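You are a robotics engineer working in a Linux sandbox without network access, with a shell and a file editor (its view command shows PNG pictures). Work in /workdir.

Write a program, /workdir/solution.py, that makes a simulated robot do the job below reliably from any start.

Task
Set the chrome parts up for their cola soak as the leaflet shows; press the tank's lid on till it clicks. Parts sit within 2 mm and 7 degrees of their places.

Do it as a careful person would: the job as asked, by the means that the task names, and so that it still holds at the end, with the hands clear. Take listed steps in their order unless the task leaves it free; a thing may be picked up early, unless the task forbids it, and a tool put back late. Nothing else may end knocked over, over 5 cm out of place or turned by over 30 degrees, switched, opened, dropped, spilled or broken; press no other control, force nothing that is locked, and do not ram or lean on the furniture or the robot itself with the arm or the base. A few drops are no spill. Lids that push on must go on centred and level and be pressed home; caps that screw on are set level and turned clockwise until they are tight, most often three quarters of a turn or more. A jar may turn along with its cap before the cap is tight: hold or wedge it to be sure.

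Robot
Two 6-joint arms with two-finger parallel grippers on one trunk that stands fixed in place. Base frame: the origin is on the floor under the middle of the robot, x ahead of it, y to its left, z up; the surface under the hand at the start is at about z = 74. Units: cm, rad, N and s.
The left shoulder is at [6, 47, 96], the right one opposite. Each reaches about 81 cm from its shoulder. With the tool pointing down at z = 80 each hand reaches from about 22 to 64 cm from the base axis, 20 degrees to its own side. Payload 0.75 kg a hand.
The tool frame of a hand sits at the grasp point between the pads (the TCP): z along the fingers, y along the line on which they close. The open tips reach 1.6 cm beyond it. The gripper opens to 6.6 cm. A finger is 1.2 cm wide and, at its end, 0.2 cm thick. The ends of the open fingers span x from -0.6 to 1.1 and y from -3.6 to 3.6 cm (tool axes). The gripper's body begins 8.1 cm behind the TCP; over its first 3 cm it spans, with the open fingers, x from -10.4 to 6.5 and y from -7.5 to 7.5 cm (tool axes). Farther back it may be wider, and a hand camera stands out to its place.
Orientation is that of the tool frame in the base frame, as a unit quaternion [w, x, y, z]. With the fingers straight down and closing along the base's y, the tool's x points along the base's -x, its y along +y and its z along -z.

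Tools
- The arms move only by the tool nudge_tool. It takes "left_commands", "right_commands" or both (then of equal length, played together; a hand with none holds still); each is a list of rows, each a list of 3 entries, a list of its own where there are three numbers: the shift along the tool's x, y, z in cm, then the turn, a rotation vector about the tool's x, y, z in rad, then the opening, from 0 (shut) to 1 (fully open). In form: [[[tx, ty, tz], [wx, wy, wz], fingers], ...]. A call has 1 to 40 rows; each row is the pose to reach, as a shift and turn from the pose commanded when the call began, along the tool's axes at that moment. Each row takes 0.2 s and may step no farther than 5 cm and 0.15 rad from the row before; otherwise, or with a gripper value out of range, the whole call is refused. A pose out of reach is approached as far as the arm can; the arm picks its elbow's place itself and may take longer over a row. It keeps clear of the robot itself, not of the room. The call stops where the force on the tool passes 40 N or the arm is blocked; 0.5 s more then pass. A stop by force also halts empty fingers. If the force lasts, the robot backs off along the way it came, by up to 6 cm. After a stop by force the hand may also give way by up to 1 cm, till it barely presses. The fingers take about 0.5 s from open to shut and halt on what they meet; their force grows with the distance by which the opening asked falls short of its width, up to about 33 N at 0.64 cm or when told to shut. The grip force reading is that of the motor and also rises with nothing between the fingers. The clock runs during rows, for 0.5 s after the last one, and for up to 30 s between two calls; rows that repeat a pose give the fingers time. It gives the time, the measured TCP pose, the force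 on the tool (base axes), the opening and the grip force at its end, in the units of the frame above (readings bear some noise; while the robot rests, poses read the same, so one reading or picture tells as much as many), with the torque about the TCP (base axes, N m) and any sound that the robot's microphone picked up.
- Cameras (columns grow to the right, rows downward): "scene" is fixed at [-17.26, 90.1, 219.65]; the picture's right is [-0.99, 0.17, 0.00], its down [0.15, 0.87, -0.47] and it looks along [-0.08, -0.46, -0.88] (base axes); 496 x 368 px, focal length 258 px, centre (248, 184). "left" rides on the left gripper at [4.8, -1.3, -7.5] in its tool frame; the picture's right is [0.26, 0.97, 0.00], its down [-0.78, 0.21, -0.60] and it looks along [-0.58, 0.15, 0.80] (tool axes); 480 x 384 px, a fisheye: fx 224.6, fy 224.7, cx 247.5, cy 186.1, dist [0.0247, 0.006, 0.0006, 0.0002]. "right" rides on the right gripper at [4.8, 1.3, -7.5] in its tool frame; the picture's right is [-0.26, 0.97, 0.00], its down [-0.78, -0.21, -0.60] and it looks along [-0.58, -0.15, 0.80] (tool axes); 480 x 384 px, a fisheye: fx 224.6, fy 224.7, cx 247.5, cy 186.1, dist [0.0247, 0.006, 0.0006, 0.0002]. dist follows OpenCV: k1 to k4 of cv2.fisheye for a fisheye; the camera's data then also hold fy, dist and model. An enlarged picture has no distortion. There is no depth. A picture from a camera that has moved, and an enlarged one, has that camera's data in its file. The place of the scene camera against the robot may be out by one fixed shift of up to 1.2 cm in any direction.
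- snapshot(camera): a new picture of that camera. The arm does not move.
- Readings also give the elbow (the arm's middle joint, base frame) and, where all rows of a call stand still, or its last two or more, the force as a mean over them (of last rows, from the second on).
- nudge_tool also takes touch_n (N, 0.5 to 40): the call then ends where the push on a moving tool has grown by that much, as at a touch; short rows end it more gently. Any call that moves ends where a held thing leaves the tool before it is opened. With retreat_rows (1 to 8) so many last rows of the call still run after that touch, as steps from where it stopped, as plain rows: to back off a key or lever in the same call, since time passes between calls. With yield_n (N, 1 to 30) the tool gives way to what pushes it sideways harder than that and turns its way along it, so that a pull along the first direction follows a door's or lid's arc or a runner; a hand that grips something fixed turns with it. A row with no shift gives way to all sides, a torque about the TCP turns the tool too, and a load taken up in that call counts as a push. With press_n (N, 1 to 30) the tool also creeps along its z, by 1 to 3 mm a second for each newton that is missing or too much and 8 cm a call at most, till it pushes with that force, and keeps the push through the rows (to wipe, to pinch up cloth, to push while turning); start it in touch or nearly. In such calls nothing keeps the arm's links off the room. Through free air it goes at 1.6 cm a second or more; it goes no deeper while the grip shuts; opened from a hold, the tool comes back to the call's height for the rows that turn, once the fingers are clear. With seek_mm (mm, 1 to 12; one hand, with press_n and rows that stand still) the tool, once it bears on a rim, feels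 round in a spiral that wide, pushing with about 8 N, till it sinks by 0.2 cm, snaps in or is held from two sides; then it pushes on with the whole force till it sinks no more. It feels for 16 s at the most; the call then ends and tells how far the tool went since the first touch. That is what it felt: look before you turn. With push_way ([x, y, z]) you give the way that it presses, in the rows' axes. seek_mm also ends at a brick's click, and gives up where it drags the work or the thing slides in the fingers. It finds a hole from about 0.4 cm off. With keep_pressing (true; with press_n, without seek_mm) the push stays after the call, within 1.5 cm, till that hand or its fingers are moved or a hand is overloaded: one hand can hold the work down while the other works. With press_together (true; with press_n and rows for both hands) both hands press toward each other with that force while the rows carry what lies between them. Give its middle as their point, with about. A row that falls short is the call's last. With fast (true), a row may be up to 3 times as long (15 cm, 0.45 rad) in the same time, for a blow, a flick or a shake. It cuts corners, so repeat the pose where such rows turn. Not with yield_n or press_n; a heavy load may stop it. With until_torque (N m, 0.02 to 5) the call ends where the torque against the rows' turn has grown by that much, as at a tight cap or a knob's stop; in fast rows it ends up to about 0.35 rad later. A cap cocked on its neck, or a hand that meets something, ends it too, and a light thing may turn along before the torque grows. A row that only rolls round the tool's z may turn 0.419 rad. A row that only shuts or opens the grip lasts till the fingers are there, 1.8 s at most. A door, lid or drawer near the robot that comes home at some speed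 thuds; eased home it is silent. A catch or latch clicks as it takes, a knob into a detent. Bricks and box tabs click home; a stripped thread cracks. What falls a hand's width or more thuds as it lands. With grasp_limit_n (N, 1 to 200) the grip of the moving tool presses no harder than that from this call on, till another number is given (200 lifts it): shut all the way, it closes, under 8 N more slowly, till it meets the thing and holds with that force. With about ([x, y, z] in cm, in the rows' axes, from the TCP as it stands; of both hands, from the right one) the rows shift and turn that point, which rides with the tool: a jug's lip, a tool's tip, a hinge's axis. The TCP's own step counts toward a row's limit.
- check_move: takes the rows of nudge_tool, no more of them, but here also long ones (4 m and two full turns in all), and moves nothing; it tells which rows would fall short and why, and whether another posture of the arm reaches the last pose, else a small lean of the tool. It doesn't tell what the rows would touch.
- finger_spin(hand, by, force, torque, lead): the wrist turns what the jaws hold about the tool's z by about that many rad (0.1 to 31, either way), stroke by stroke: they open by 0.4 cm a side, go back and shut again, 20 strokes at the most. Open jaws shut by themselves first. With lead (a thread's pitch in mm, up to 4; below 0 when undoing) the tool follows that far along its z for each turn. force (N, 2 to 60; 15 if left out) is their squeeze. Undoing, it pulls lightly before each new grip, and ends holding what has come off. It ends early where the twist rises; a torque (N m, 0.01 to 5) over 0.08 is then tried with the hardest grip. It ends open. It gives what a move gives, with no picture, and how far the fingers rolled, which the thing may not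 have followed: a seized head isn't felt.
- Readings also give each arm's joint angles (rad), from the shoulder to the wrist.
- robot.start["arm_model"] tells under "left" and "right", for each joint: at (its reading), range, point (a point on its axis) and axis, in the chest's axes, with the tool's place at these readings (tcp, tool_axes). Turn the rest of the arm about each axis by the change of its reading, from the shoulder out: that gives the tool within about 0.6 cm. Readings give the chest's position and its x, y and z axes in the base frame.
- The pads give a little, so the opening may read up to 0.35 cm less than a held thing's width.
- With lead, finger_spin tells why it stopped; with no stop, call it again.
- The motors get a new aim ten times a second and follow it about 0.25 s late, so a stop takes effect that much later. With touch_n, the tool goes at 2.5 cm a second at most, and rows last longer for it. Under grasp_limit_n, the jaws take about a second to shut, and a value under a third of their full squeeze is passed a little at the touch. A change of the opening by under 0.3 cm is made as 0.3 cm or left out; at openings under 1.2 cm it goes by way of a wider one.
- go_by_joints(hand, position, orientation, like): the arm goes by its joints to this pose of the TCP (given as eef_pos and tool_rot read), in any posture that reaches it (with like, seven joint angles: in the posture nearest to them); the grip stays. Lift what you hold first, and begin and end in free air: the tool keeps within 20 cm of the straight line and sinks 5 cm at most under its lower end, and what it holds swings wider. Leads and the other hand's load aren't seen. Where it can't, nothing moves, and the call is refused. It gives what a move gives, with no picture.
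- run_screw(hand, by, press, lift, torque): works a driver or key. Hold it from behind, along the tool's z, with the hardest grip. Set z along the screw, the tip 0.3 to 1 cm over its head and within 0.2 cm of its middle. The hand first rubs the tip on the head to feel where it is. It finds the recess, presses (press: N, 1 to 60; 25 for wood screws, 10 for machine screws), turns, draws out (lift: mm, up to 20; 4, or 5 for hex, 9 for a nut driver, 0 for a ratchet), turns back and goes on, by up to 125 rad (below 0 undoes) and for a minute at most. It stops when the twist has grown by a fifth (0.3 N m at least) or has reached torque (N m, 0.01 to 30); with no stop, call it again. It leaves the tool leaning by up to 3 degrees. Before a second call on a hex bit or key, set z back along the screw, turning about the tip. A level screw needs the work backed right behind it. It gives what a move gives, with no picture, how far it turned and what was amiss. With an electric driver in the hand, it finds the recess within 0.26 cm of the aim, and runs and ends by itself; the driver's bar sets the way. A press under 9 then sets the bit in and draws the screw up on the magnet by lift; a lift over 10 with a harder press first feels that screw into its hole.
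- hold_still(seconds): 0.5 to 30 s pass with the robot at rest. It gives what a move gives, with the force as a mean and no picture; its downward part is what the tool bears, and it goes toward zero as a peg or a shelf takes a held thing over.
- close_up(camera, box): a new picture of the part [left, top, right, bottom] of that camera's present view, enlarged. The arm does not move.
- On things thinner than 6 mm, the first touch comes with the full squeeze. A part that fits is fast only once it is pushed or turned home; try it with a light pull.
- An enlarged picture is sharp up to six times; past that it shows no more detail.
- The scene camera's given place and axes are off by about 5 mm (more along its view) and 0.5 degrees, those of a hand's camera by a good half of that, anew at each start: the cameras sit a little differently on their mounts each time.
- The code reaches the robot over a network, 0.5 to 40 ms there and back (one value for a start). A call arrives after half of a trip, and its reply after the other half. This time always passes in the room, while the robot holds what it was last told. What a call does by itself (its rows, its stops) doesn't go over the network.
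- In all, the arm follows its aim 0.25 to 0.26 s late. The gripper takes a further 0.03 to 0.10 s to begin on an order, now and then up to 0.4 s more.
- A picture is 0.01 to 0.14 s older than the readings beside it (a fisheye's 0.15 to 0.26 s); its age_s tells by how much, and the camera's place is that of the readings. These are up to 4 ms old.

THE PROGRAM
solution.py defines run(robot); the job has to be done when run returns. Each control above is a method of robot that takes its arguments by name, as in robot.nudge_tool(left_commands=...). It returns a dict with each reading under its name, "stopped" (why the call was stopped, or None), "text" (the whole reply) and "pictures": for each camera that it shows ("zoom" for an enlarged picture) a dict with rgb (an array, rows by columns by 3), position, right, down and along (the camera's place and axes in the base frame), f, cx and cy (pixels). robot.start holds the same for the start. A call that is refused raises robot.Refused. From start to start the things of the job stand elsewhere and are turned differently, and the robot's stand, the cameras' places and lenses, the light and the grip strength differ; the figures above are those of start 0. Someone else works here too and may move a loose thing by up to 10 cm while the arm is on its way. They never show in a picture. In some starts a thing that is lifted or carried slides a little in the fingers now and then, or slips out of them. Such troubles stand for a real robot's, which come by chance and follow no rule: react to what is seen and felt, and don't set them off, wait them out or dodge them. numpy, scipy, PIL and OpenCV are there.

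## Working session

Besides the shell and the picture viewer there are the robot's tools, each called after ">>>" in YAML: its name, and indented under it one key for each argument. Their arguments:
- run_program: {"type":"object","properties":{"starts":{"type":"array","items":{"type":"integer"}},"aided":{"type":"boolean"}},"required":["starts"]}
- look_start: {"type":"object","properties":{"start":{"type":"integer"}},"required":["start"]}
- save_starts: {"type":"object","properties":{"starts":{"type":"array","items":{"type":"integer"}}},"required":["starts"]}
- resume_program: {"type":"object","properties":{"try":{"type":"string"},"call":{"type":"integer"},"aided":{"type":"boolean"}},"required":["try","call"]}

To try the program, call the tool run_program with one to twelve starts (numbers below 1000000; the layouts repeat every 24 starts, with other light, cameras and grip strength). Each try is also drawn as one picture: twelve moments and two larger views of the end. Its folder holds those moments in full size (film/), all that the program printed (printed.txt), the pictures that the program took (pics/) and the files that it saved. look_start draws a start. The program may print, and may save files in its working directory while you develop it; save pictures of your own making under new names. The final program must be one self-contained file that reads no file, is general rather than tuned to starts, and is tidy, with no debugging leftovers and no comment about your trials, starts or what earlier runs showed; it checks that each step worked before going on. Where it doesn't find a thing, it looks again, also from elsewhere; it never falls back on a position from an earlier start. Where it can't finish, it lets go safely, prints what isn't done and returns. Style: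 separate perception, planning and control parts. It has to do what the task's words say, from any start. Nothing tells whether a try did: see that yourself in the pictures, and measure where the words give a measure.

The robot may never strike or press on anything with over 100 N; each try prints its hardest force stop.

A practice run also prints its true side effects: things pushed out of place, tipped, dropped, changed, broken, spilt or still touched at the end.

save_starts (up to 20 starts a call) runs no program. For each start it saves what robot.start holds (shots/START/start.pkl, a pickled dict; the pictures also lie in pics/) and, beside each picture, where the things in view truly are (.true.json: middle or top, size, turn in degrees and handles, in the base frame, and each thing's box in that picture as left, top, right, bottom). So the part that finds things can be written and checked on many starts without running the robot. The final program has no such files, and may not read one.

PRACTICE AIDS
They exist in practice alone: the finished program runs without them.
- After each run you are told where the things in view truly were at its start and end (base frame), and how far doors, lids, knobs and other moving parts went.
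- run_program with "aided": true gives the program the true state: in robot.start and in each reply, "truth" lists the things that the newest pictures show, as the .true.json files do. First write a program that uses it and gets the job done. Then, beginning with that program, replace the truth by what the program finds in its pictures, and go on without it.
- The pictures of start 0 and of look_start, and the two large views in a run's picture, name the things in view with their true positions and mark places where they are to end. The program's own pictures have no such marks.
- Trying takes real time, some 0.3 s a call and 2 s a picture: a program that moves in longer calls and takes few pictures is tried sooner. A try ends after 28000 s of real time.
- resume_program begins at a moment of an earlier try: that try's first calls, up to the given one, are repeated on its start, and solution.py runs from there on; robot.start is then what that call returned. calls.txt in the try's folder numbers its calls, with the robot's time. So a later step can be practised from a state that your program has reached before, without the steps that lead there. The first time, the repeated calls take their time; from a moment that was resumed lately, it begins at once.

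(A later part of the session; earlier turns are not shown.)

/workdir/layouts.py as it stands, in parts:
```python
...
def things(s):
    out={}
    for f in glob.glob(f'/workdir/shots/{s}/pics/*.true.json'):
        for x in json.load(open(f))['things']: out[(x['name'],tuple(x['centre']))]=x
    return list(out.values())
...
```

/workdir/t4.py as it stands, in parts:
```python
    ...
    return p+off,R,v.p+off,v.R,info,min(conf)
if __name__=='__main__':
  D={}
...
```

View /workdir/v/a.png

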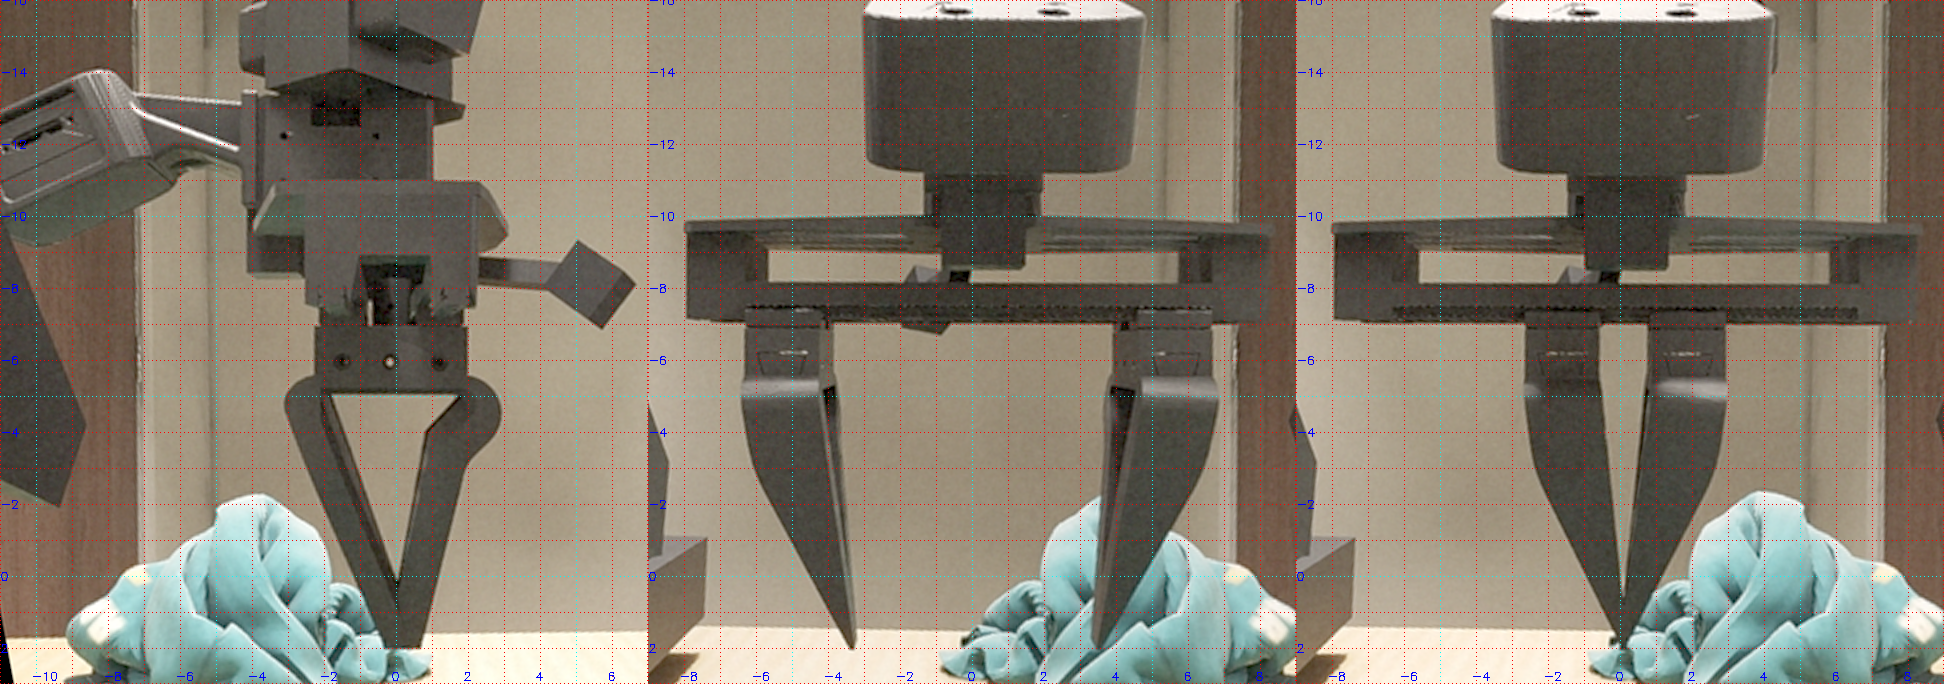

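```bash
mkdir -p /workdir/src; cd /workdir
cat > src/10_geometry.py <<'EOF'
"""Sets chrome parts up for a cola soak: rack into the tank, rims, grille and bumper onto the
rack, lid pressed on, funnel into the lid.

Lengths are in cm and angles in rad. Poses are 4 x 4 matrices in the world frame, which is tied to
the grid printed on the project board and lies close to the robot's base frame.
"""
import itertools

import cv2
import numpy as np
from scipy import ndimage
from scipy.spatial.transform import Rotation

# ======================================================================================
# Geometry
# ======================================================================================

UP = np.array([0.0, 0.0, 1.0])
DEG = np.pi / 180


def rot_x(a):
    c, s = np.cos(a), np.sin(a)
    return np.array([[1, 0, 0], [0, c, -s], [0, s, c]])


def rot_y(a):
    c, s = np.cos(a), np.sin(a)
    return np.array([[c, 0, s], [0, 1, 0], [-s, 0, c]])


def rot_z(a):
    c, s = np.cos(a), np.sin(a)
    return np.array([[c, -s, 0], [s, c, 0], [0, 0, 1]])


def rot_exp(vector):
    return cv2.Rodrigues(np.asarray(vector, float))[0]


def rot_log(matrix):
    return Rotation.from_matrix(matrix).as_rotvec()


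def pose(position=(0, 0, 0), rotation=None):
    T = np.eye(4)
    T[:3, 3] = position
    if rotation is not None:
        T[:3, :3] = rotation
    return T


def inv(T):
    return pose(-T[:3, :3].T @ T[:3, 3], T[:3, :3].T)


def apply(T, points):
    return np.asarray(points, float) @ T[:3, :3].T + T[:3, 3]


def shifted(T, shift):
    return pose(T[:3, 3] + shift, T[:3, :3])


def moved(T, step):
    """T shifted by step[:3] and turned about its own origin by step[3:], both in world axes."""
    return pose(T[:3, 3] + step[:3], rot_exp(step[3:]) @ T[:3, :3])


def difference(A, B):
    """The step for which moved(B, step) is A."""
    return np.r_[A[:3, 3] - B[:3, 3], rot_log(A[:3, :3] @ B[:3, :3].T)]


def unit(v):
    return v / (np.linalg.norm(v, axis=-1, keepdims=True) + 1e-12)


def wrap(a, period=2 * np.pi):
    return (a + period / 2) % period - period / 2


def yaw_of(T):
    return np.arctan2(T[1, 0], T[0, 0])


def tilt_of(T):
    return np.arccos(np.clip(T[2, 2], -1, 1))


class Trouble(Exception):
    """A step did not work out; the text says what was seen or felt."""
EOF
cat > src/30_view.py <<'EOF'


# ======================================================================================
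# Perception: pictures and the board's grid
# ======================================================================================

class View:
    """One picture with its camera model. T is the camera's pose (x right, y down, z ahead)."""

    def __init__(self, picture, T):
        self.rgb = picture['rgb']
        self.T = T
        self.f = np.array([picture['f'], picture.get('fy', picture['f'])], float)
        self.centre = np.array([picture['cx'], picture['cy']], float) - 0.5
        self.dist = np.array(picture['dist']) if picture.get('model') == 'fisheye' else None

    def _stretch(self, angle):
        k, a = self.dist, angle * angle
        return 1 + a * (k[0] + a * (k[1] + a * (k[2] + a * k[3])))

    def pixels(self, d):
        """Pixels of points given in the camera's frame."""
        if self.dist is None:
            return self.centre + self.f * d[..., :2] / np.maximum(d[..., 2:], 1e-3)
        radius = np.hypot(d[..., 0], d[..., 1]) + 1e-12
        angle = np.arctan2(radius, d[..., 2])
        return self.centre + self.f * d[..., :2] * (angle * self._stretch(angle) / radius)[..., None]

    def project(self, points):
        return self.pixels(apply(inv(self.T), points))

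    def rays(self, uv):
        """Unit rays through pixels, in the camera's frame."""
        m = (np.asarray(uv, float) - self.centre) / self.f
        if self.dist is None:
            return unit(np.concatenate([m, np.ones_like(m[..., :1])], -1))
        radius = np.linalg.norm(m, axis=-1) + 1e-12
        angle = radius
        for _ in range(6):
            angle = radius / self._stretch(angle)
        return np.concatenate([m * (np.sin(angle) / radius)[..., None], np.cos(angle)[..., None]], -1)

    def on_plane(self, uv, z):
        d = self.rays(uv) @ self.T[:3, :3].T
        return self.T[:3, 3] + d * ((z - self.T[2, 3]) / np.minimum(d[..., 2], -1e-3))[..., None]


def grid_strokes(view):
    """Points on thin bright lines over green: their rays, the planes through the lines, their strength."""
    image = view.rgb.astype(np.float32)
    blur = 1.0 if view.f[0] < 400 else 1.4
    soft = cv2.GaussianBlur(image, (0, 0), 2 * blur)
    green = (soft[..., 1] > 1.25 * soft[..., 0] + 3) & (soft[..., 1] > 1.05 * soft[..., 2]) & (soft[..., 1] > 18)
    green = cv2.erode(green.astype(np.uint8), np.ones((7, 7), np.uint8)) > 0
    gy, gx = np.gradient(cv2.GaussianBlur(np.log(image.sum(2) + 20), (0, 0), blur))
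    (gxy, gxx), gyy = np.gradient(gx), np.gradient(gy, axis=0)
    a, b = (cv2.GaussianBlur(g, (0, 0), 1.3 * blur) for g in ((gxx - gyy) / 2, gxy))
    angle = 0.5 * np.arctan2(-b, -a)
    nx, ny = np.cos(angle), np.sin(angle)
    bend = gxx * nx * nx + 2 * gxy * nx * ny + gyy * ny * ny
    t = -(gx * nx + gy * ny) / np.minimum(bend, -1e-6)
    keep = (green & (bend * blur ** 2 < -0.006) & (np.hypot(a, b) * blur ** 2 > 0.0025)
            & (abs(t * nx) < 0.55) & (abs(t * ny) < 0.55))
    row, col = np.nonzero(keep)
    uv = np.stack([col + (t * nx)[keep], row + (t * ny)[keep]], 1)
    rays = view.rays(uv)
    planes = unit(np.cross(rays, view.rays(uv + np.stack([-ny[keep], nx[keep]], 1))))
    steep = rays @ view.T[2, :3] < -0.4
    return rays[steep], planes[steep], -bend[keep][steep]


def fit_grid(view, origin, rough):
    """The camera's pose as the board's grid shows it, with its information matrix, or None.

    origin is a crossing of two heavy lines. With rough, view.T may be several degrees and cm out."""
    rays, planes, strength = grid_strokes(view)
    if len(rays) < 150:
        return None
    R, p = view.T[:3, :3], view.T[:3, 3] - [origin[0], origin[1], BOARD_Z]
    for scale in (0.15, 0.1, 0.08, 0.06, 0.05, 0.05) if rough else (0.05,):
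        normals = planes @ R.T
        along = (abs(normals[:, 1]) < abs(normals[:, 0])).astype(int)
        error = normals[np.arange(len(along)), along]
        if rough:
            J, w = np.cross(normals, np.eye(3)[along]), 1 / (1 + (error / scale) ** 2) ** 2
            R = rot_exp(-np.linalg.solve(J.T @ (J * w[:, None]) + 0.5 * np.eye(3), J.T @ (w * error))) @ R
    keep = abs(error) < 0.15
    if keep.sum() < 100:
        return None
    rays, axis, strength = rays[keep], 1 - along[keep], strength[keep]
    index = np.arange(len(rays))

    d = rays @ R.T
    slope, w = -d[index, axis] / d[:, 2], d[:, 2] ** 4
    heights = p[2] + np.arange(-1, 1.01, 0.025) * (2.5 if rough else 0.7)
    waves = np.stack([np.exp(2j * np.pi * (np.outer(heights, slope[axis == k]) + p[k]) / GRID_PITCH) @ w[axis == k]
                      for k in (0, 1)], 1)
    best = abs(waves).sum(1).argmax()
    p = np.r_[p[:2] - np.angle(waves[best]) * GRID_PITCH / (2 * np.pi), heights[best]]

    for scale in (4, 3, 2, 1.5, 1, 0.7, 0.5, 0.5):
        d = rays @ R.T
        reach = -p[2] / np.minimum(d[:, 2], -0.1)
        spot = (p + d * reach[:, None])[index, axis]
        G = np.eye(3)[axis]
        G[:, 2] = d[index, axis] * reach / p[2]
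        per_cm = view.f[0] / reach / np.linalg.norm(G, axis=1)
        J = np.hstack([G, np.cross(d * reach[:, None], G)]) * per_cm[:, None]
        error = wrap(spot, GRID_PITCH) * per_cm
        w = np.minimum(1, per_cm / 8) ** 2 / (1 + (error / scale / max(1, view.f[0] / 400)) ** 2) ** 2
        info = J.T @ (J * w[:, None])
        step = -np.linalg.solve(info + np.diag([10, 10, 10, 2e4, 2e4, 2e4]), J.T @ (w * error))
        p, R = p + step[:3], rot_exp(step[3:]) @ R
    good = abs(error) < max(1, view.f[0] / 400)
    if good.mean() < 0.62 or min((good & (axis == k)).sum() for k in (0, 1)) < 50:
        return None

    for k in (0, 1) if rough else ():
        clear = good & (axis == k) & (per_cm > 5)
        line = np.round(spot[clear] / GRID_PITCH).astype(int) % 5
        weight = (strength / np.minimum(per_cm, 12))[clear]
        heavy = np.array([np.median(weight[line == n]) if (line == n).sum() > 10 else 0 for n in range(5)])
        if heavy.min() == 0 or heavy.max() < 1.2 * np.sort(heavy)[-2]:
            return None
        p[k] -= GRID_PITCH * ((heavy.argmax() + 2) % 5 - 2)
    return pose(p + [origin[0], origin[1], BOARD_Z], R), info
EOF
cat > src/20_shapes.py <<'EOF'


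BOARD_Z = 74.6
TABLE_Z = 74.0
GRID_PITCH = 2.0
EOF
cat > src/50_kin.py <<'EOF'


# ======================================================================================
# Planning: the arm's kinematics and calibration
# ======================================================================================

JOINTS = [0, 1, 3, 4, 5, 6]  # the model's third joint is fixed


class Kinematics:
    """Forward and inverse kinematics of one arm in the base frame."""

    def __init__(self, model, chest):
        points = np.array(model['point'], float)
        upper = points[3] - points[1]
        self.shoulder = points[1] + chest
        self.upper = np.linalg.norm(upper)
        self.fore = np.linalg.norm(points[5] - points[3])
        self.hand = np.linalg.norm(model['tcp'] - points[5])
        self.bend = np.arccos(upper[2] / self.upper) - model['at'][1]
        self.sign = np.sign(model['axis'][0][2])
        self.limits = np.array(model['range'], float)[JOINTS]

    def chain(self, q):
        """The tool's pose, and each joint's axis and a point on it."""
        turn = rot_z(self.sign * q[0])
        elbow = self.shoulder + turn @ rot_y(q[1] + self.bend)[:, 2] * self.upper
        fore = turn @ rot_y(q[1] + q[2])
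        wrist = elbow + fore[:, 2] * self.fore
        rolled = fore @ rot_z(self.sign * q[3])
        R = rolled @ rot_y(q[4]) @ rot_z(self.sign * q[5])
        axes = np.array([self.sign * UP, turn[:, 1], turn[:, 1], self.sign * fore[:, 2], rolled[:, 1],
                         self.sign * R[:, 2]])
        return (pose(wrist + R[:, 2] * self.hand, R), axes,
                np.array([self.shoulder, self.shoulder, elbow, wrist, wrist, wrist]))

    def forward(self, q):
        return self.chain(q)[0]

    def jacobian(self, q, point=None):
        T, axes, points = self.chain(q)
        return np.hstack([np.cross(axes, (T[:3, 3] if point is None else point) - points), axes]).T

    def inverse(self, T):
        """Joint angles (elbow up, wrist bent down) for a pose; out of reach they give the stretched arm."""
        d = T[:3, 3] - self.hand * T[:3, 2] - self.shoulder
        span, azimuth = np.linalg.norm(d), np.arctan2(d[1], d[0])
        elbow = np.arccos(np.clip((span ** 2 - self.upper ** 2 - self.fore ** 2) / (2 * self.upper * self.fore), -1, 1))
        lean = np.arccos(d[2] / span) - np.arctan2(self.fore * np.sin(elbow), self.upper + self.fore * np.cos(elbow))
        M = (rot_z(azimuth) @ rot_y(lean + elbow)).T @ T[:3, :3]
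        return np.array([self.sign * azimuth, lean - self.bend, elbow + self.bend,
                         self.sign * np.arctan2(M[1, 2], M[0, 2]), np.arccos(np.clip(M[2, 2], -1, 1)),
                         self.sign * np.arctan2(M[2, 1], -M[2, 0])])


def camera_mount(side):
    """The hand camera's nominal pose in the tool frame."""
    s = 1 if side == 'left' else -1
    axes = np.array([[0.26 * s, 0.97, 0], [-0.78, 0.21 * s, -0.60], [-0.58, 0.15 * s, 0.80]]).T
    return pose((4.8, -1.3 * s, -7.5), Rotation.from_matrix(axes).as_matrix())


class Calibration:
    """Kalman filter that turns an arm's joint readings into true poses in the world frame.

    State: lasting joint offsets, passing joint offsets, the shoulder's shift, the camera mount's error."""

    PASSING = np.array([0.4, 0.3, 0.4, 0.6, 0.5, 0.7]) * DEG

    def __init__(self, kinematics, side):
        self.kin = kinematics
        self.nominal_mount = camera_mount(side)
        self.x = np.zeros(21)
        self.P = np.diag(np.r_[np.array([1.5, 1.5, 2, 3, 3, 3.5]) * DEG, self.PASSING, 1.0, 1.0, 0.3,
                               [0.25] * 3, [0.3 * DEG] * 3] ** 2)
        self.last_q = None

    @property
    def offsets(self):
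        return self.x[:6] + self.x[6:12]

    @property
    def mount(self):
        return moved(self.nominal_mount, self.x[15:])

    def tool(self, q):
        return shifted(self.kin.forward(q + self.offsets), self.x[12:15])

    def camera(self, q):
        return self.tool(q) @ self.mount

    def joints(self, T):
        """The readings at which the tool truly stands at T."""
        return self.kin.inverse(shifted(T, -self.x[12:15])) - self.offsets

    def advance(self, q):
        """Lets the passing offsets fade with the way that the joints have gone."""
        if self.last_q is not None:
            keep = np.exp(-np.linalg.norm((q - self.last_q) * [2, 1, 1, 1, 1, 0.5]) / 1.5)
            fade = np.ones(21)
            fade[6:12] = keep
            self.x *= fade
            self.P *= np.outer(fade, fade)
            self.P[6:12, 6:12] += np.diag(self.PASSING ** 2) * (1 - keep ** 2 + 0.002)
        self.last_q = q

    def _sensitivity(self, q):
        J = self.kin.jacobian(q + self.offsets, self.camera(q)[:3, 3] - self.x[12:15])
        return np.hstack([J, J, np.eye(6)[:, :3], np.kron(np.eye(2), self.tool(q)[:3, :3])])

    def camera_spread(self, q):
        """Covariance of camera(q)."""
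        H = self._sensitivity(q)
        return H @ self.P @ H.T

    def _correct(self, H, error, noise):
        gain = self.P @ H.T @ np.linalg.inv(H @ self.P @ H.T + noise)
        self.x = self.x + gain @ error
        self.P = self.P - gain @ H @ self.P
        self.P = (self.P + self.P.T) / 2

    def see_camera(self, q, T, noise):
        """Takes in a measured pose of the camera."""
        x0, P0 = self.x, self.P
        for _ in range(3):
            H = self._sensitivity(q)
            error = difference(T, self.camera(q)) + H @ (self.x - x0)
            self.x, self.P = x0, P0
            self._correct(H, error, noise)

    def see_mount(self, mount, noise):
        """Takes in a measured pose of the camera in the tool frame."""
        self._correct(np.eye(21)[15:], difference(mount, self.mount), noise)
EOF
cat > src/70_arm.py <<'EOF'


# ======================================================================================
# Control: one arm
# ======================================================================================

FULL_OPENING = 6.6


class Arm:
    """Moves one arm. The joints stick, so each is led past its goal by a learnt amount."""

    LEAD = np.array([[-4, -34, -19, -4, -9, -5], [4, -3, 6, 4, 8, 5]]) * 1e-3  # going down, going up

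    def __init__(self, robot, side):
        self.robot, self.side = robot, side
        self.kin = Kinematics(robot.start['arm_model'][side], np.round(robot.start['chest position'], 1))
        self.cal = Calibration(self.kin, side)
        self.lead = self.LEAD.copy()
        self.gap = FULL_OPENING
        self.read(robot.start)
        self.aim = self.kin.forward(self.q)

    def read(self, reply):
        """Takes the readings from a reply; the finer reading of the position sharpens the joint angles."""
        q = np.array(reply[self.side + '_joint angles'], float)[JOINTS]
        J = self.kin.jacobian(q)[:3]
        miss = reply[self.side + '_eef_pos'] - self.kin.forward(q)[:3, 3]
        self.q = q + J.T @ np.linalg.solve(J @ J.T + 300 * np.eye(3), miss)
        self.opening = reply[self.side + '_opening']
        self.force = np.array(reply[self.side + '_force'], float)
        self.reply = reply
        self.cal.advance(self.q)

    @property
    def tool(self):
        return self.cal.tool(self.q)

    def send(self, aims, gaps=None, **options):
        """Plays commanded poses (base frame) as rows, filling in rows where a step is too long."""
        gaps = [self.gap] * len(aims) if gaps is None else gaps
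        rows, last = [], self.aim
        for aim, gap in zip(aims, gaps):
            step = difference(aim, last)
            count = int(max(np.linalg.norm(step[:3]) / 4.8, np.linalg.norm(step[3:]) / 0.145)) + 1
            rows += [(moved(last, step * k / count), gap) for k in range(1, count + 1)]
            last = aim
        for first in range(0, len(rows), 40):
            part = rows[first:first + 40]
            local = [(inv(self.aim) @ aim, gap) for aim, gap in part]
            commands = [[T[:3, 3].tolist(), rot_log(T[:3, :3]).tolist(), float(np.clip(gap / FULL_OPENING, 0, 1))]
                        for T, gap in local]
            reply = self.robot.nudge_tool(**{self.side + '_commands': commands}, **options)
            self.read(reply)
            self.aim, self.gap = part[-1]
            if reply['stopped'] or 'out of reach' in reply['text']:
                self.aim = self.kin.forward(self.q + self.lead.mean(0))
                return reply['stopped'] or 'out of reach'
        return None

    def follow(self, path, learn=True, rest=1):
        """Follows joint readings row by row; returns why the arm stopped short, or None."""
        aims, last, way = [], self.q, np.zeros(6)
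        for q in path:
            moving = abs(q - last) > 4e-4
            way = np.where(moving, np.sign(q - last), way)
            last = np.where(moving, q, last)
            command = q + self.lead.mean(0) + way * (self.lead[1] - self.lead[0]) / 2
            aims.append(self.kin.forward(command))
        stopped = self.send(aims + aims[-1:] * rest)
        if learn and not stopped:
            for j in np.nonzero(way)[0]:
                side = int(way[j] > 0)
                self.lead[side, j] = np.clip(command[j] - self.q[j], *(self.LEAD[side, j] + [-0.035, 0.035]))
        return stopped

    def settle(self, T, tolerance, tries=5):
        """Creeps up on a pose in free air; returns the distance that is left."""
        for attempt in range(tries + 1):
            miss = difference(T, self.tool)
            left = max(np.linalg.norm(miss[:3] * [1, 1, 0.5]), 4 * np.linalg.norm(miss[3:]))
            if left < tolerance or attempt == tries:
                return left
            goal = self.cal.joints(T)
            effect = abs(goal - self.q) * np.maximum(np.linalg.norm(self.kin.jacobian(self.q)[:3], axis=0), 6)
            self.follow([np.where(effect > 0.3 * tolerance, goal, self.q)])

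    def line(self, T, pace=2.0, learn=True):
        """Moves the tool straight to T, by about pace cm a row."""
        start = self.tool
        step = difference(T, start)
        count = int(max(np.linalg.norm(step[:3]), 30 * np.linalg.norm(step[3:])) / pace) + 1
        return self.follow([self.cal.joints(moved(start, step * k / count)) for k in range(1, count + 1)], learn)

    def swing(self, T, pace=4.0):
        """Goes to T by the joints, keeping the tool's height even."""
        start, goal = self.q, self.cal.joints(T)
        z0 = self.tool[2, 3]
        count = int(max(np.linalg.norm(T[:3, 3] - self.tool[:3, 3]), 30 * abs(goal - start).max()) / pace * 1.3) + 2
        path = []
        for s in (1 - np.cos(np.pi * np.arange(1, count + 1) / count)) / 2:
            via = self.cal.tool(start + (goal - start) * s)
            via[2, 3] = max(via[2, 3], z0 + (T[2, 3] - z0) * s)
            path.append(self.cal.joints(via))
        return self.follow(path)

    def grip(self, gap, **options):
        return self.send([self.aim] * 3, [gap] * 3, **options)
EOF
cat > build.py <<'EOF'
import glob,sys
parts=sorted(glob.glob('/workdir/src/*.py'))
lib=''.join(open(p).read() for p in parts)
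open('/workdir/lib.py','w').write(lib)
open('/workdir/solution.py','w').write(lib+''.join('\n\n'+open(f).read() for f in sys.argv[1:]))
EOF
cat > dev_meas.py <<'EOF'
import pickle
LOG=[]
def TT(r,name): return [t for t in r['truth'] if t['name'].endswith(name)]
def shot(arm,origin,rough=False,target=None,half=None,tag=''):
    arm.read(arm.robot.hold_still(seconds=.5))
    pic=arm.robot.snapshot(camera=arm.side)['pictures'][arm.side]; v=View(pic,arm.cal.camera(arm.q)); pre=v.T
    g=fit_grid(v,origin,rough)
    if g: arm.cal.see_camera(arm.q,g[0],np.linalg.inv(g[1])*1.0+np.diag([.02]*3+[.0005]*3)**2); v.T=arm.cal.camera(arm.q)
    e=dict(side=arm.side,tag=tag,wide=pic,T=v.T,grid=g,q=arm.q,pre=pre,tool=arm.tool,opening=arm.opening)
    if target is not None:
        u,w=v.project(target); h=min(half*v.f[0]/np.linalg.norm(v.T[:3,3]-target),min(u,w,480-u,384-w))
        e['zoom']=arm.robot.close_up(camera=arm.side,box=[int(u-h),int(w-h),int(u+h),int(w+h)])['pictures']['zoom']
    LOG.append(e); return v
def lookpose(arm,target,az,el,dist,up=15):
    "camera at target+dist*(az,el); cheapest roll"
    d=-np.array([np.cos(el*DEG)*np.cos(az*DEG),np.cos(el*DEG)*np.sin(az*DEG),np.sin(el*DEG)]); best=None
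    x=unit(np.cross(d,[0.01,0,1.])); R0=np.stack([x,np.cross(d,x),d],1)
    for r in np.arange(0,360,10)*DEG:
        T=pose(target-d*dist,R0@rot_z(r)@rot_x(-up*DEG))@inv(arm.cal.mount); q=arm.cal.joints(T)
        low=apply(T,[[0,4,1.6],[0,-4,1.6],[0,7.5,-7.5],[0,-7.5,-7.5],[-10.5,0,-9],[6,0,-7]])
        if q[2]<.55 or not .3<q[4]<2.1 or abs(q[3])>1.6 or abs(q[5])>2.9 or low[:,2].min()<81.5 or low[:,0].max()>69 or low[:,0].min()<22: continue
        c=abs(q[3])+.2*abs(q[5])+tilt_of(T@pose(rotation=rot_x(np.pi)))
        if best is None or c<best[0]: best=c,T
    return best and best[1]
def run(robot):
    L,R=Arm(robot,'left'),Arm(robot,'right'); s=robot.start; yc=TT(s,'tank')[0]['centre'][1]; O=(39.8,yc); errs=[]
    D=rot_y(np.pi)
    for a,g in((L,1),(R,-1)): a.swing(pose((30,32*g,102),rot_z(-g*.5)@D)); shot(a,O,True)
    for a,g,names in((L,1,('rack','rim','grille','tank')),(R,-1,('bumper','funnel','lid','tank'))):
        a.swing(pose((42,15*g,95),rot_z(-g*.7)@D)); shot(a,O,True)
        for n in names:
            t=TT(s,n)[-1]; c=np.array(t['centre']); size=max(t['size'])
            for az,el in ((180,85),(180,55),(180,30),(90*g,35),(135*g,45),(0,65),(-90*g,60)):
                if n in('grille','bumper') and el<40: az+=t['yaw']+90
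                for dist in ((17,20,24,28) if size>12 else (15,18,22,26)):
                    T=lookpose(a,c,az,el,dist)
                    if T is not None: break
                if T is None: continue
                hi=max(a.tool[2,3],T[2,3],90)
                a.line(shifted(a.tool,[0,0,hi-a.tool[2,3]]),4); st=a.swing(shifted(T,[0,0,hi-T[2,3]])); st=st or a.line(T,3)
                e0=difference(T,a.tool)[:3]; e=[a.settle(T,.05,1) for k in range(4)]; errs.append([np.linalg.norm(e0)]+e)
                if st: print(n,az,el,st)
                shot(a,O,False,c,size*.62+.6,f'{n} {az:.0f} {el}')
        a.line(shifted(a.tool,[0,0,95-a.tool[2,3]]),4); a.swing(pose((28,35*g,102),rot_z(-g*.5)@D))
        print(a.lead*1000, np.degrees(a.cal.x[:6]), a.cal.x[12:18])
    print(np.round(np.percentile(errs,[50,80,100],axis=0),3))
    pickle.dump(dict(log=LOG,truth=s['truth']),open('log.pkl','wb'))
EOF
python3 build.py dev_meas.py; python3 -c "import solution"
```

```text
(no output)
```

>>> run_program:
  starts: [4]
  aided: true

```text
start 4: the program ran to its end; ended at 545 s after 455 calls; force stops 0; side effects: none; picture: runs/010_start4/film.png
truly, at the start (base frame, cm): yellow soak rack middle [59.3, 23.5, 76.9], turned -90.0 degrees; large chrome rim middle [50.7, 35.1, 75.5], turned -15.0 degrees; large chrome rim middle [42.4, 20.4, 75.5], turned 116.0 degrees; large chrome grille middle [41.6, 13.6, 76.1], turned 14.0 degrees; long chrome bumper middle [35.9, -2.2, 75.8], turned -153.0 degrees; small red funnel middle [36.6, -16.3, 76.5], turned 47.0 degrees; blue tank lid middle [58.0, -24.4, 76.0], turned -4.0 degrees; wooden funnel stand middle [45.3, -20.5, 75.6], turned -90.0 degrees; shipping label middle [45.5, -43.0, 81.5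], turned -90.0 degrees; glass soak tank middle [57.8, 1.0, 77.7], turned -90.0 degrees; label feeder middle [48.1, -43.0, 77.7], turned -90.0 degrees
truly, at the end (base frame, cm): yellow soak rack middle [59.3, 23.5, 76.9], turned -90.0 degrees; large chrome rim middle [50.7, 35.1, 75.5], turned -15.0 degrees; large chrome rim middle [42.4, 20.4, 75.5], turned 116.0 degrees; large chrome grille middle [41.6, 13.6, 76.1], turned 14.0 degrees; long chrome bumper middle [35.9, -2.2, 75.8], turned -153.0 degrees; small red funnel middle [36.6, -16.3, 76.5], turned 47.0 degrees; blue tank lid middle [58.0, -24.4, 76.0], turned -4.0 degrees; shipping label middle [45.5, -43.0, 81.5], turned -90.0 degrees; label feeder middle [48.1, -43.0, 77.7], turned -90.0 degrees; wooden funnel stand middle [45.3, -20.5, 75.6], turned -90.0 degrees; brown carton left wall middle [28.0, -59.0, 74.8], turned to 2.0 degrees (shut 90.0, open 0.0); brown carton left bottom flap middle [19.5, -59.0, 74.8], turned to 0.0 degrees (shut 90.0, open 0.0); brown carton left top flap middle [36.5, -59.0, 74.8], turned to 0.0 degrees (shut 90.0, open 0.0); teal club t-shirt middle [50.5, 54.1, 78.1], its own corners (two of the hem, then the upper outer ends) [[36.9, 58.5, 74.2], [50.5, 55.9, 74.1], [41.9, 46.4, 74.3], [43.5, 62.0, 74.1]], the middle of its top edge [64.4, 53.2, 74.9], 13% lying open; brown carton middle [28.0, -62.5, 74.2], turned -90.0 degrees; brown carton front bottom flap middle [19.1, -62.5, 74.2], turned to 0.0 degrees (shut 90.0, open 0.0)
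truly, parts that move: brown carton left wall turns from 90 (shut) to 0 (open) degrees: 2 at the start, 2 to 2 on the way, 2 at the end; brown carton left top flap turns from 90 (shut) to 0 (open) degrees: 0 at the start, 0 to 0 on the way, 0 at the end; brown carton left bottom flap turns from 90 (shut) to 0 (open) degrees: 0 at the start, 0 to 0 on the way, 0 at the end; brown carton front top flap turns from 90 (shut) to 0 (open) degrees: 0 at the start, 0 to 0 on the way, 0 at the end; brown carton front bottom flap turns from 90 (shut) to 0 (open) degrees: 0 at the start, 0 to 0 on the way, 0 at the end
[[ -0.42965311 -12.48029981  16.          -8.82647551 -22.51918403
   -1.26515152]
 [  2.42500082 -38.           5.64698753  -5.12515334   8.33617057
    5.54987673]] [-0.16916825 -0.02360746 -0.21947113  0.95856449 -0.79420651 -1.18157426] [-0.36942239  0.15426801 -0.18690565  0.05167107 -0.39503216 -0.381427  ]
bumper 180 85 out of reach
[[  7.29466727   1.         -54.          -1.49750482   3.15967719
   -7.85063767]
 [  2.82973831  32.          -2.83097878  -4.30565228  -2.672804
   11.35288884]] [ 0.52580766  0.16050829 -0.10163082 -1.52407947 -0.12514835  0.79271647] [-0.12284863  0.11381102 -0.10969959  0.036384   -0.02619473 -0.46239649]
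[[ 0.387  0.189  0.14   0.138  0.102]
 [ 0.886  0.424  0.304  0.29   0.191]
 [10.927  1.049  0.719  1.289  0.407]]
```

```bash
cd /workdir; cat > meas.py <<'EOF'
from lib import *
import pickle
np.set_printoptions(precision=2,suppress=True,linewidth=200)
D=pickle.load(open('runs/010_start4/log.pkl','rb')); log=D['log']
def TT(n): return [t for t in D['truth'] if t['name'].endswith(n)][-1]
def zv(e): return View(e['zoom'],e['T'])
def sheet(ims,cols,out='v/a.png'):
    h=max(i.shape[0] for i in ims); w=max(i.shape[1] for i in ims); W=np.zeros((h*((len(ims)+cols-1)//cols),w*min(cols,len(ims)),3),np.uint8)
    for k,i in enumerate(ims): W[k//cols*h:k//cols*h+i.shape[0],k%cols*w:k%cols*w+i.shape[1]]=i
    cv2.imwrite(out,W[...,::-1])
def upright(e):
    v=zv(e); c=v.on_plane([240,240],76); a,b=v.project([c,c+[0,0,1]]); d=b-a; k=int(np.round(np.arctan2(d[0],-d[1])/(np.pi/2)))%4
    return np.ascontiguousarray(np.rot90(v.rgb,k))
if __name__=='__main__':
    ims=[]
    for i,e in enumerate(log):
        if 'zoom' not in e: continue
        im=cv2.resize(upright(e),(240,240),interpolation=cv2.INTER_AREA); cv2.putText(im,f"{i} {e['tag']} {'' if e['grid'] else 'NOGRID'}",(2,12),0,.42,(255,255,0),1); ims.append(im)
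    sheet(ims,8)
    d=np.array([difference(e['T'],e['pre']) for e in log if 'zoom' in e and e['grid']]); print(d.std(0)*np.r_[[10]*3,[57]*3])
EOF
python3 meas.py
```

```text
[2.14 1.12 0.91 0.25 0.29 0.16]
```

View /workdir/v/a.png

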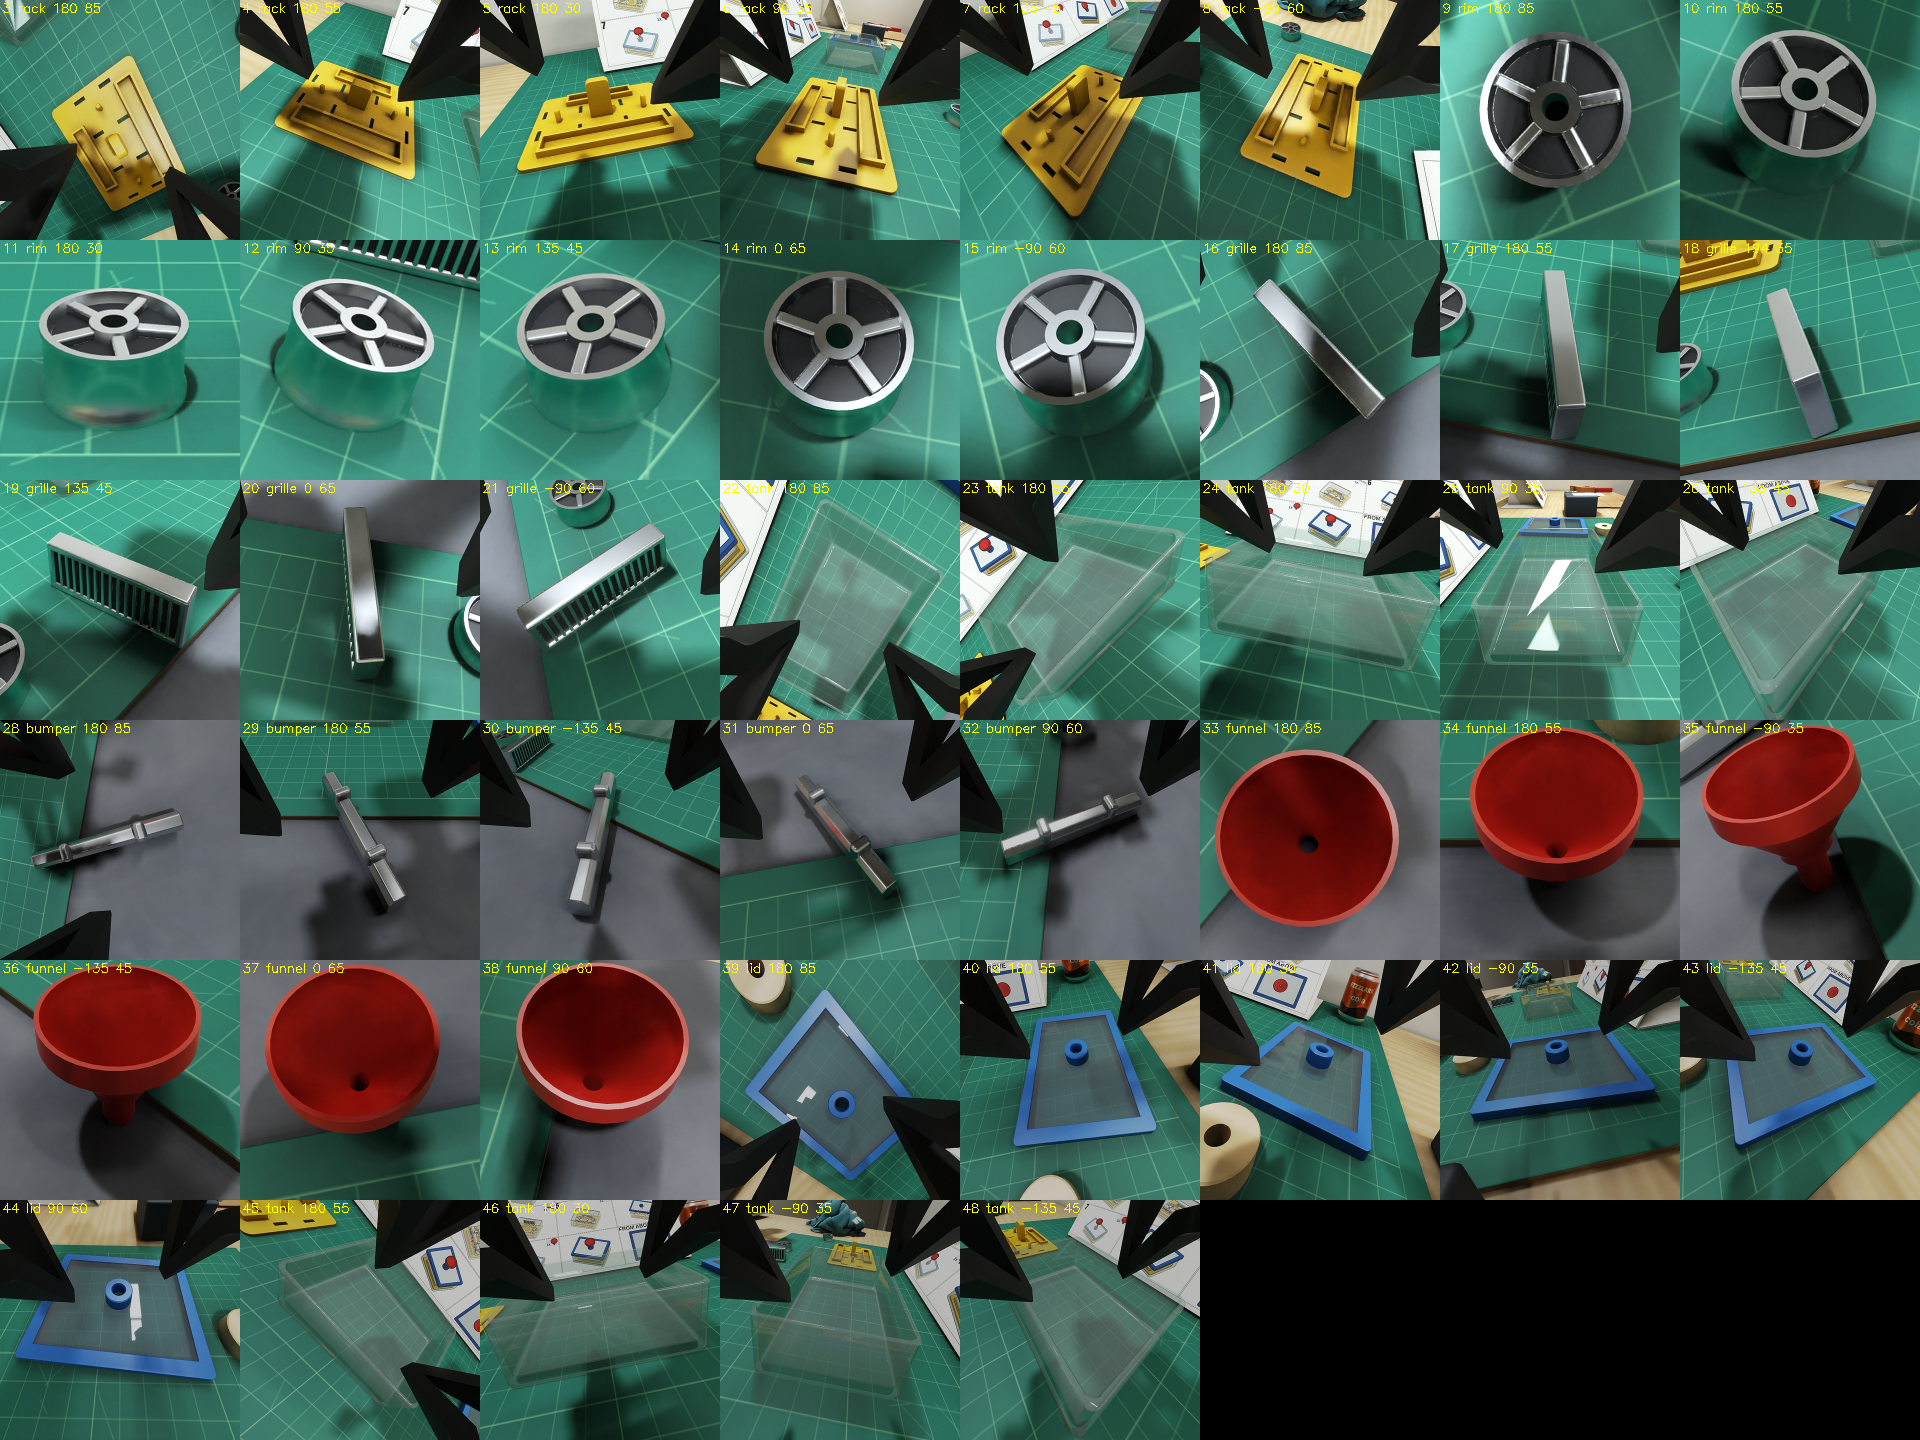

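```bash
cd /workdir; cat >> meas.py <<'EOF'
def objT(n):
    t=TT(n); return pose((t['centre'][0],t['centre'][1],t['foot_top_z'][0]),rot_z(t['yaw']*DEG))
def rect(v,T,ax,val,ra,rb,S,gamma=.75,tick=1):
    "plane: coordinate ax fixed at val; other two as horizontal, vertical"
    o=[k for k in range(3) if k!=ax]; a,b=np.meshgrid(np.arange(ra[0],ra[1],1/S),np.arange(rb[1],rb[0],-1/S)); P=np.zeros(a.shape+(3,)); P[...,o[0]]=a; P[...,o[1]]=b; P[...,ax]=val
    uv=v.project(apply(T,P)).astype(np.float32); im=cv2.remap(v.rgb,uv[...,0],uv[...,1],cv2.INTER_CUBIC); im=(255*(im/255.)**gamma).astype(np.uint8)
    for k in np.arange(-20,20,tick):
        x=int(round((k-ra[0])*S)); y=int(round((rb[1]-k)*S))
        if 0<=x<im.shape[1]: im[::5,x]=(255,0,0); cv2.putText(im,f'{k:g}',(x+1,im.shape[0]-3),0,.35,(255,255,255),1)
        if 0<=y<im.shape[0]: im[y,::5]=(255,0,0); cv2.putText(im,f'{k:g}',(0,y-1),0,.35,(255,255,255),1)
    return im
EOF
python3 - <<'EOF'
import sys; sys.path.insert(0,'/workdir')
from meas import *
T=objT('rack')
for i in (3,4,5,6,7,8): print(i,apply(inv(T),log[i]['T'][:3,3]))
sheet([rect(zv(log[3]),T,2,.3,(-8,8),(-6,6),55),rect(zv(log[8]),T,2,.3,(-8,8),(-6,6),55),rect(zv(log[5]),T,1,0,(-8,8),(-1,5.5),55),rect(zv(log[6]),T,0,0,(-8,8),(-1,5.5),55)],2)
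EOF
```

```text
3 [-0.13 -1.31 19.15]
4 [  0.16 -10.07  16.31]
5 [  0.12 -17.44  12.14]
6 [-14.4   -0.1   11.82]
7 [-8.5  -8.56 14.4 ]
8 [ 8.65  0.03 16.94]
```

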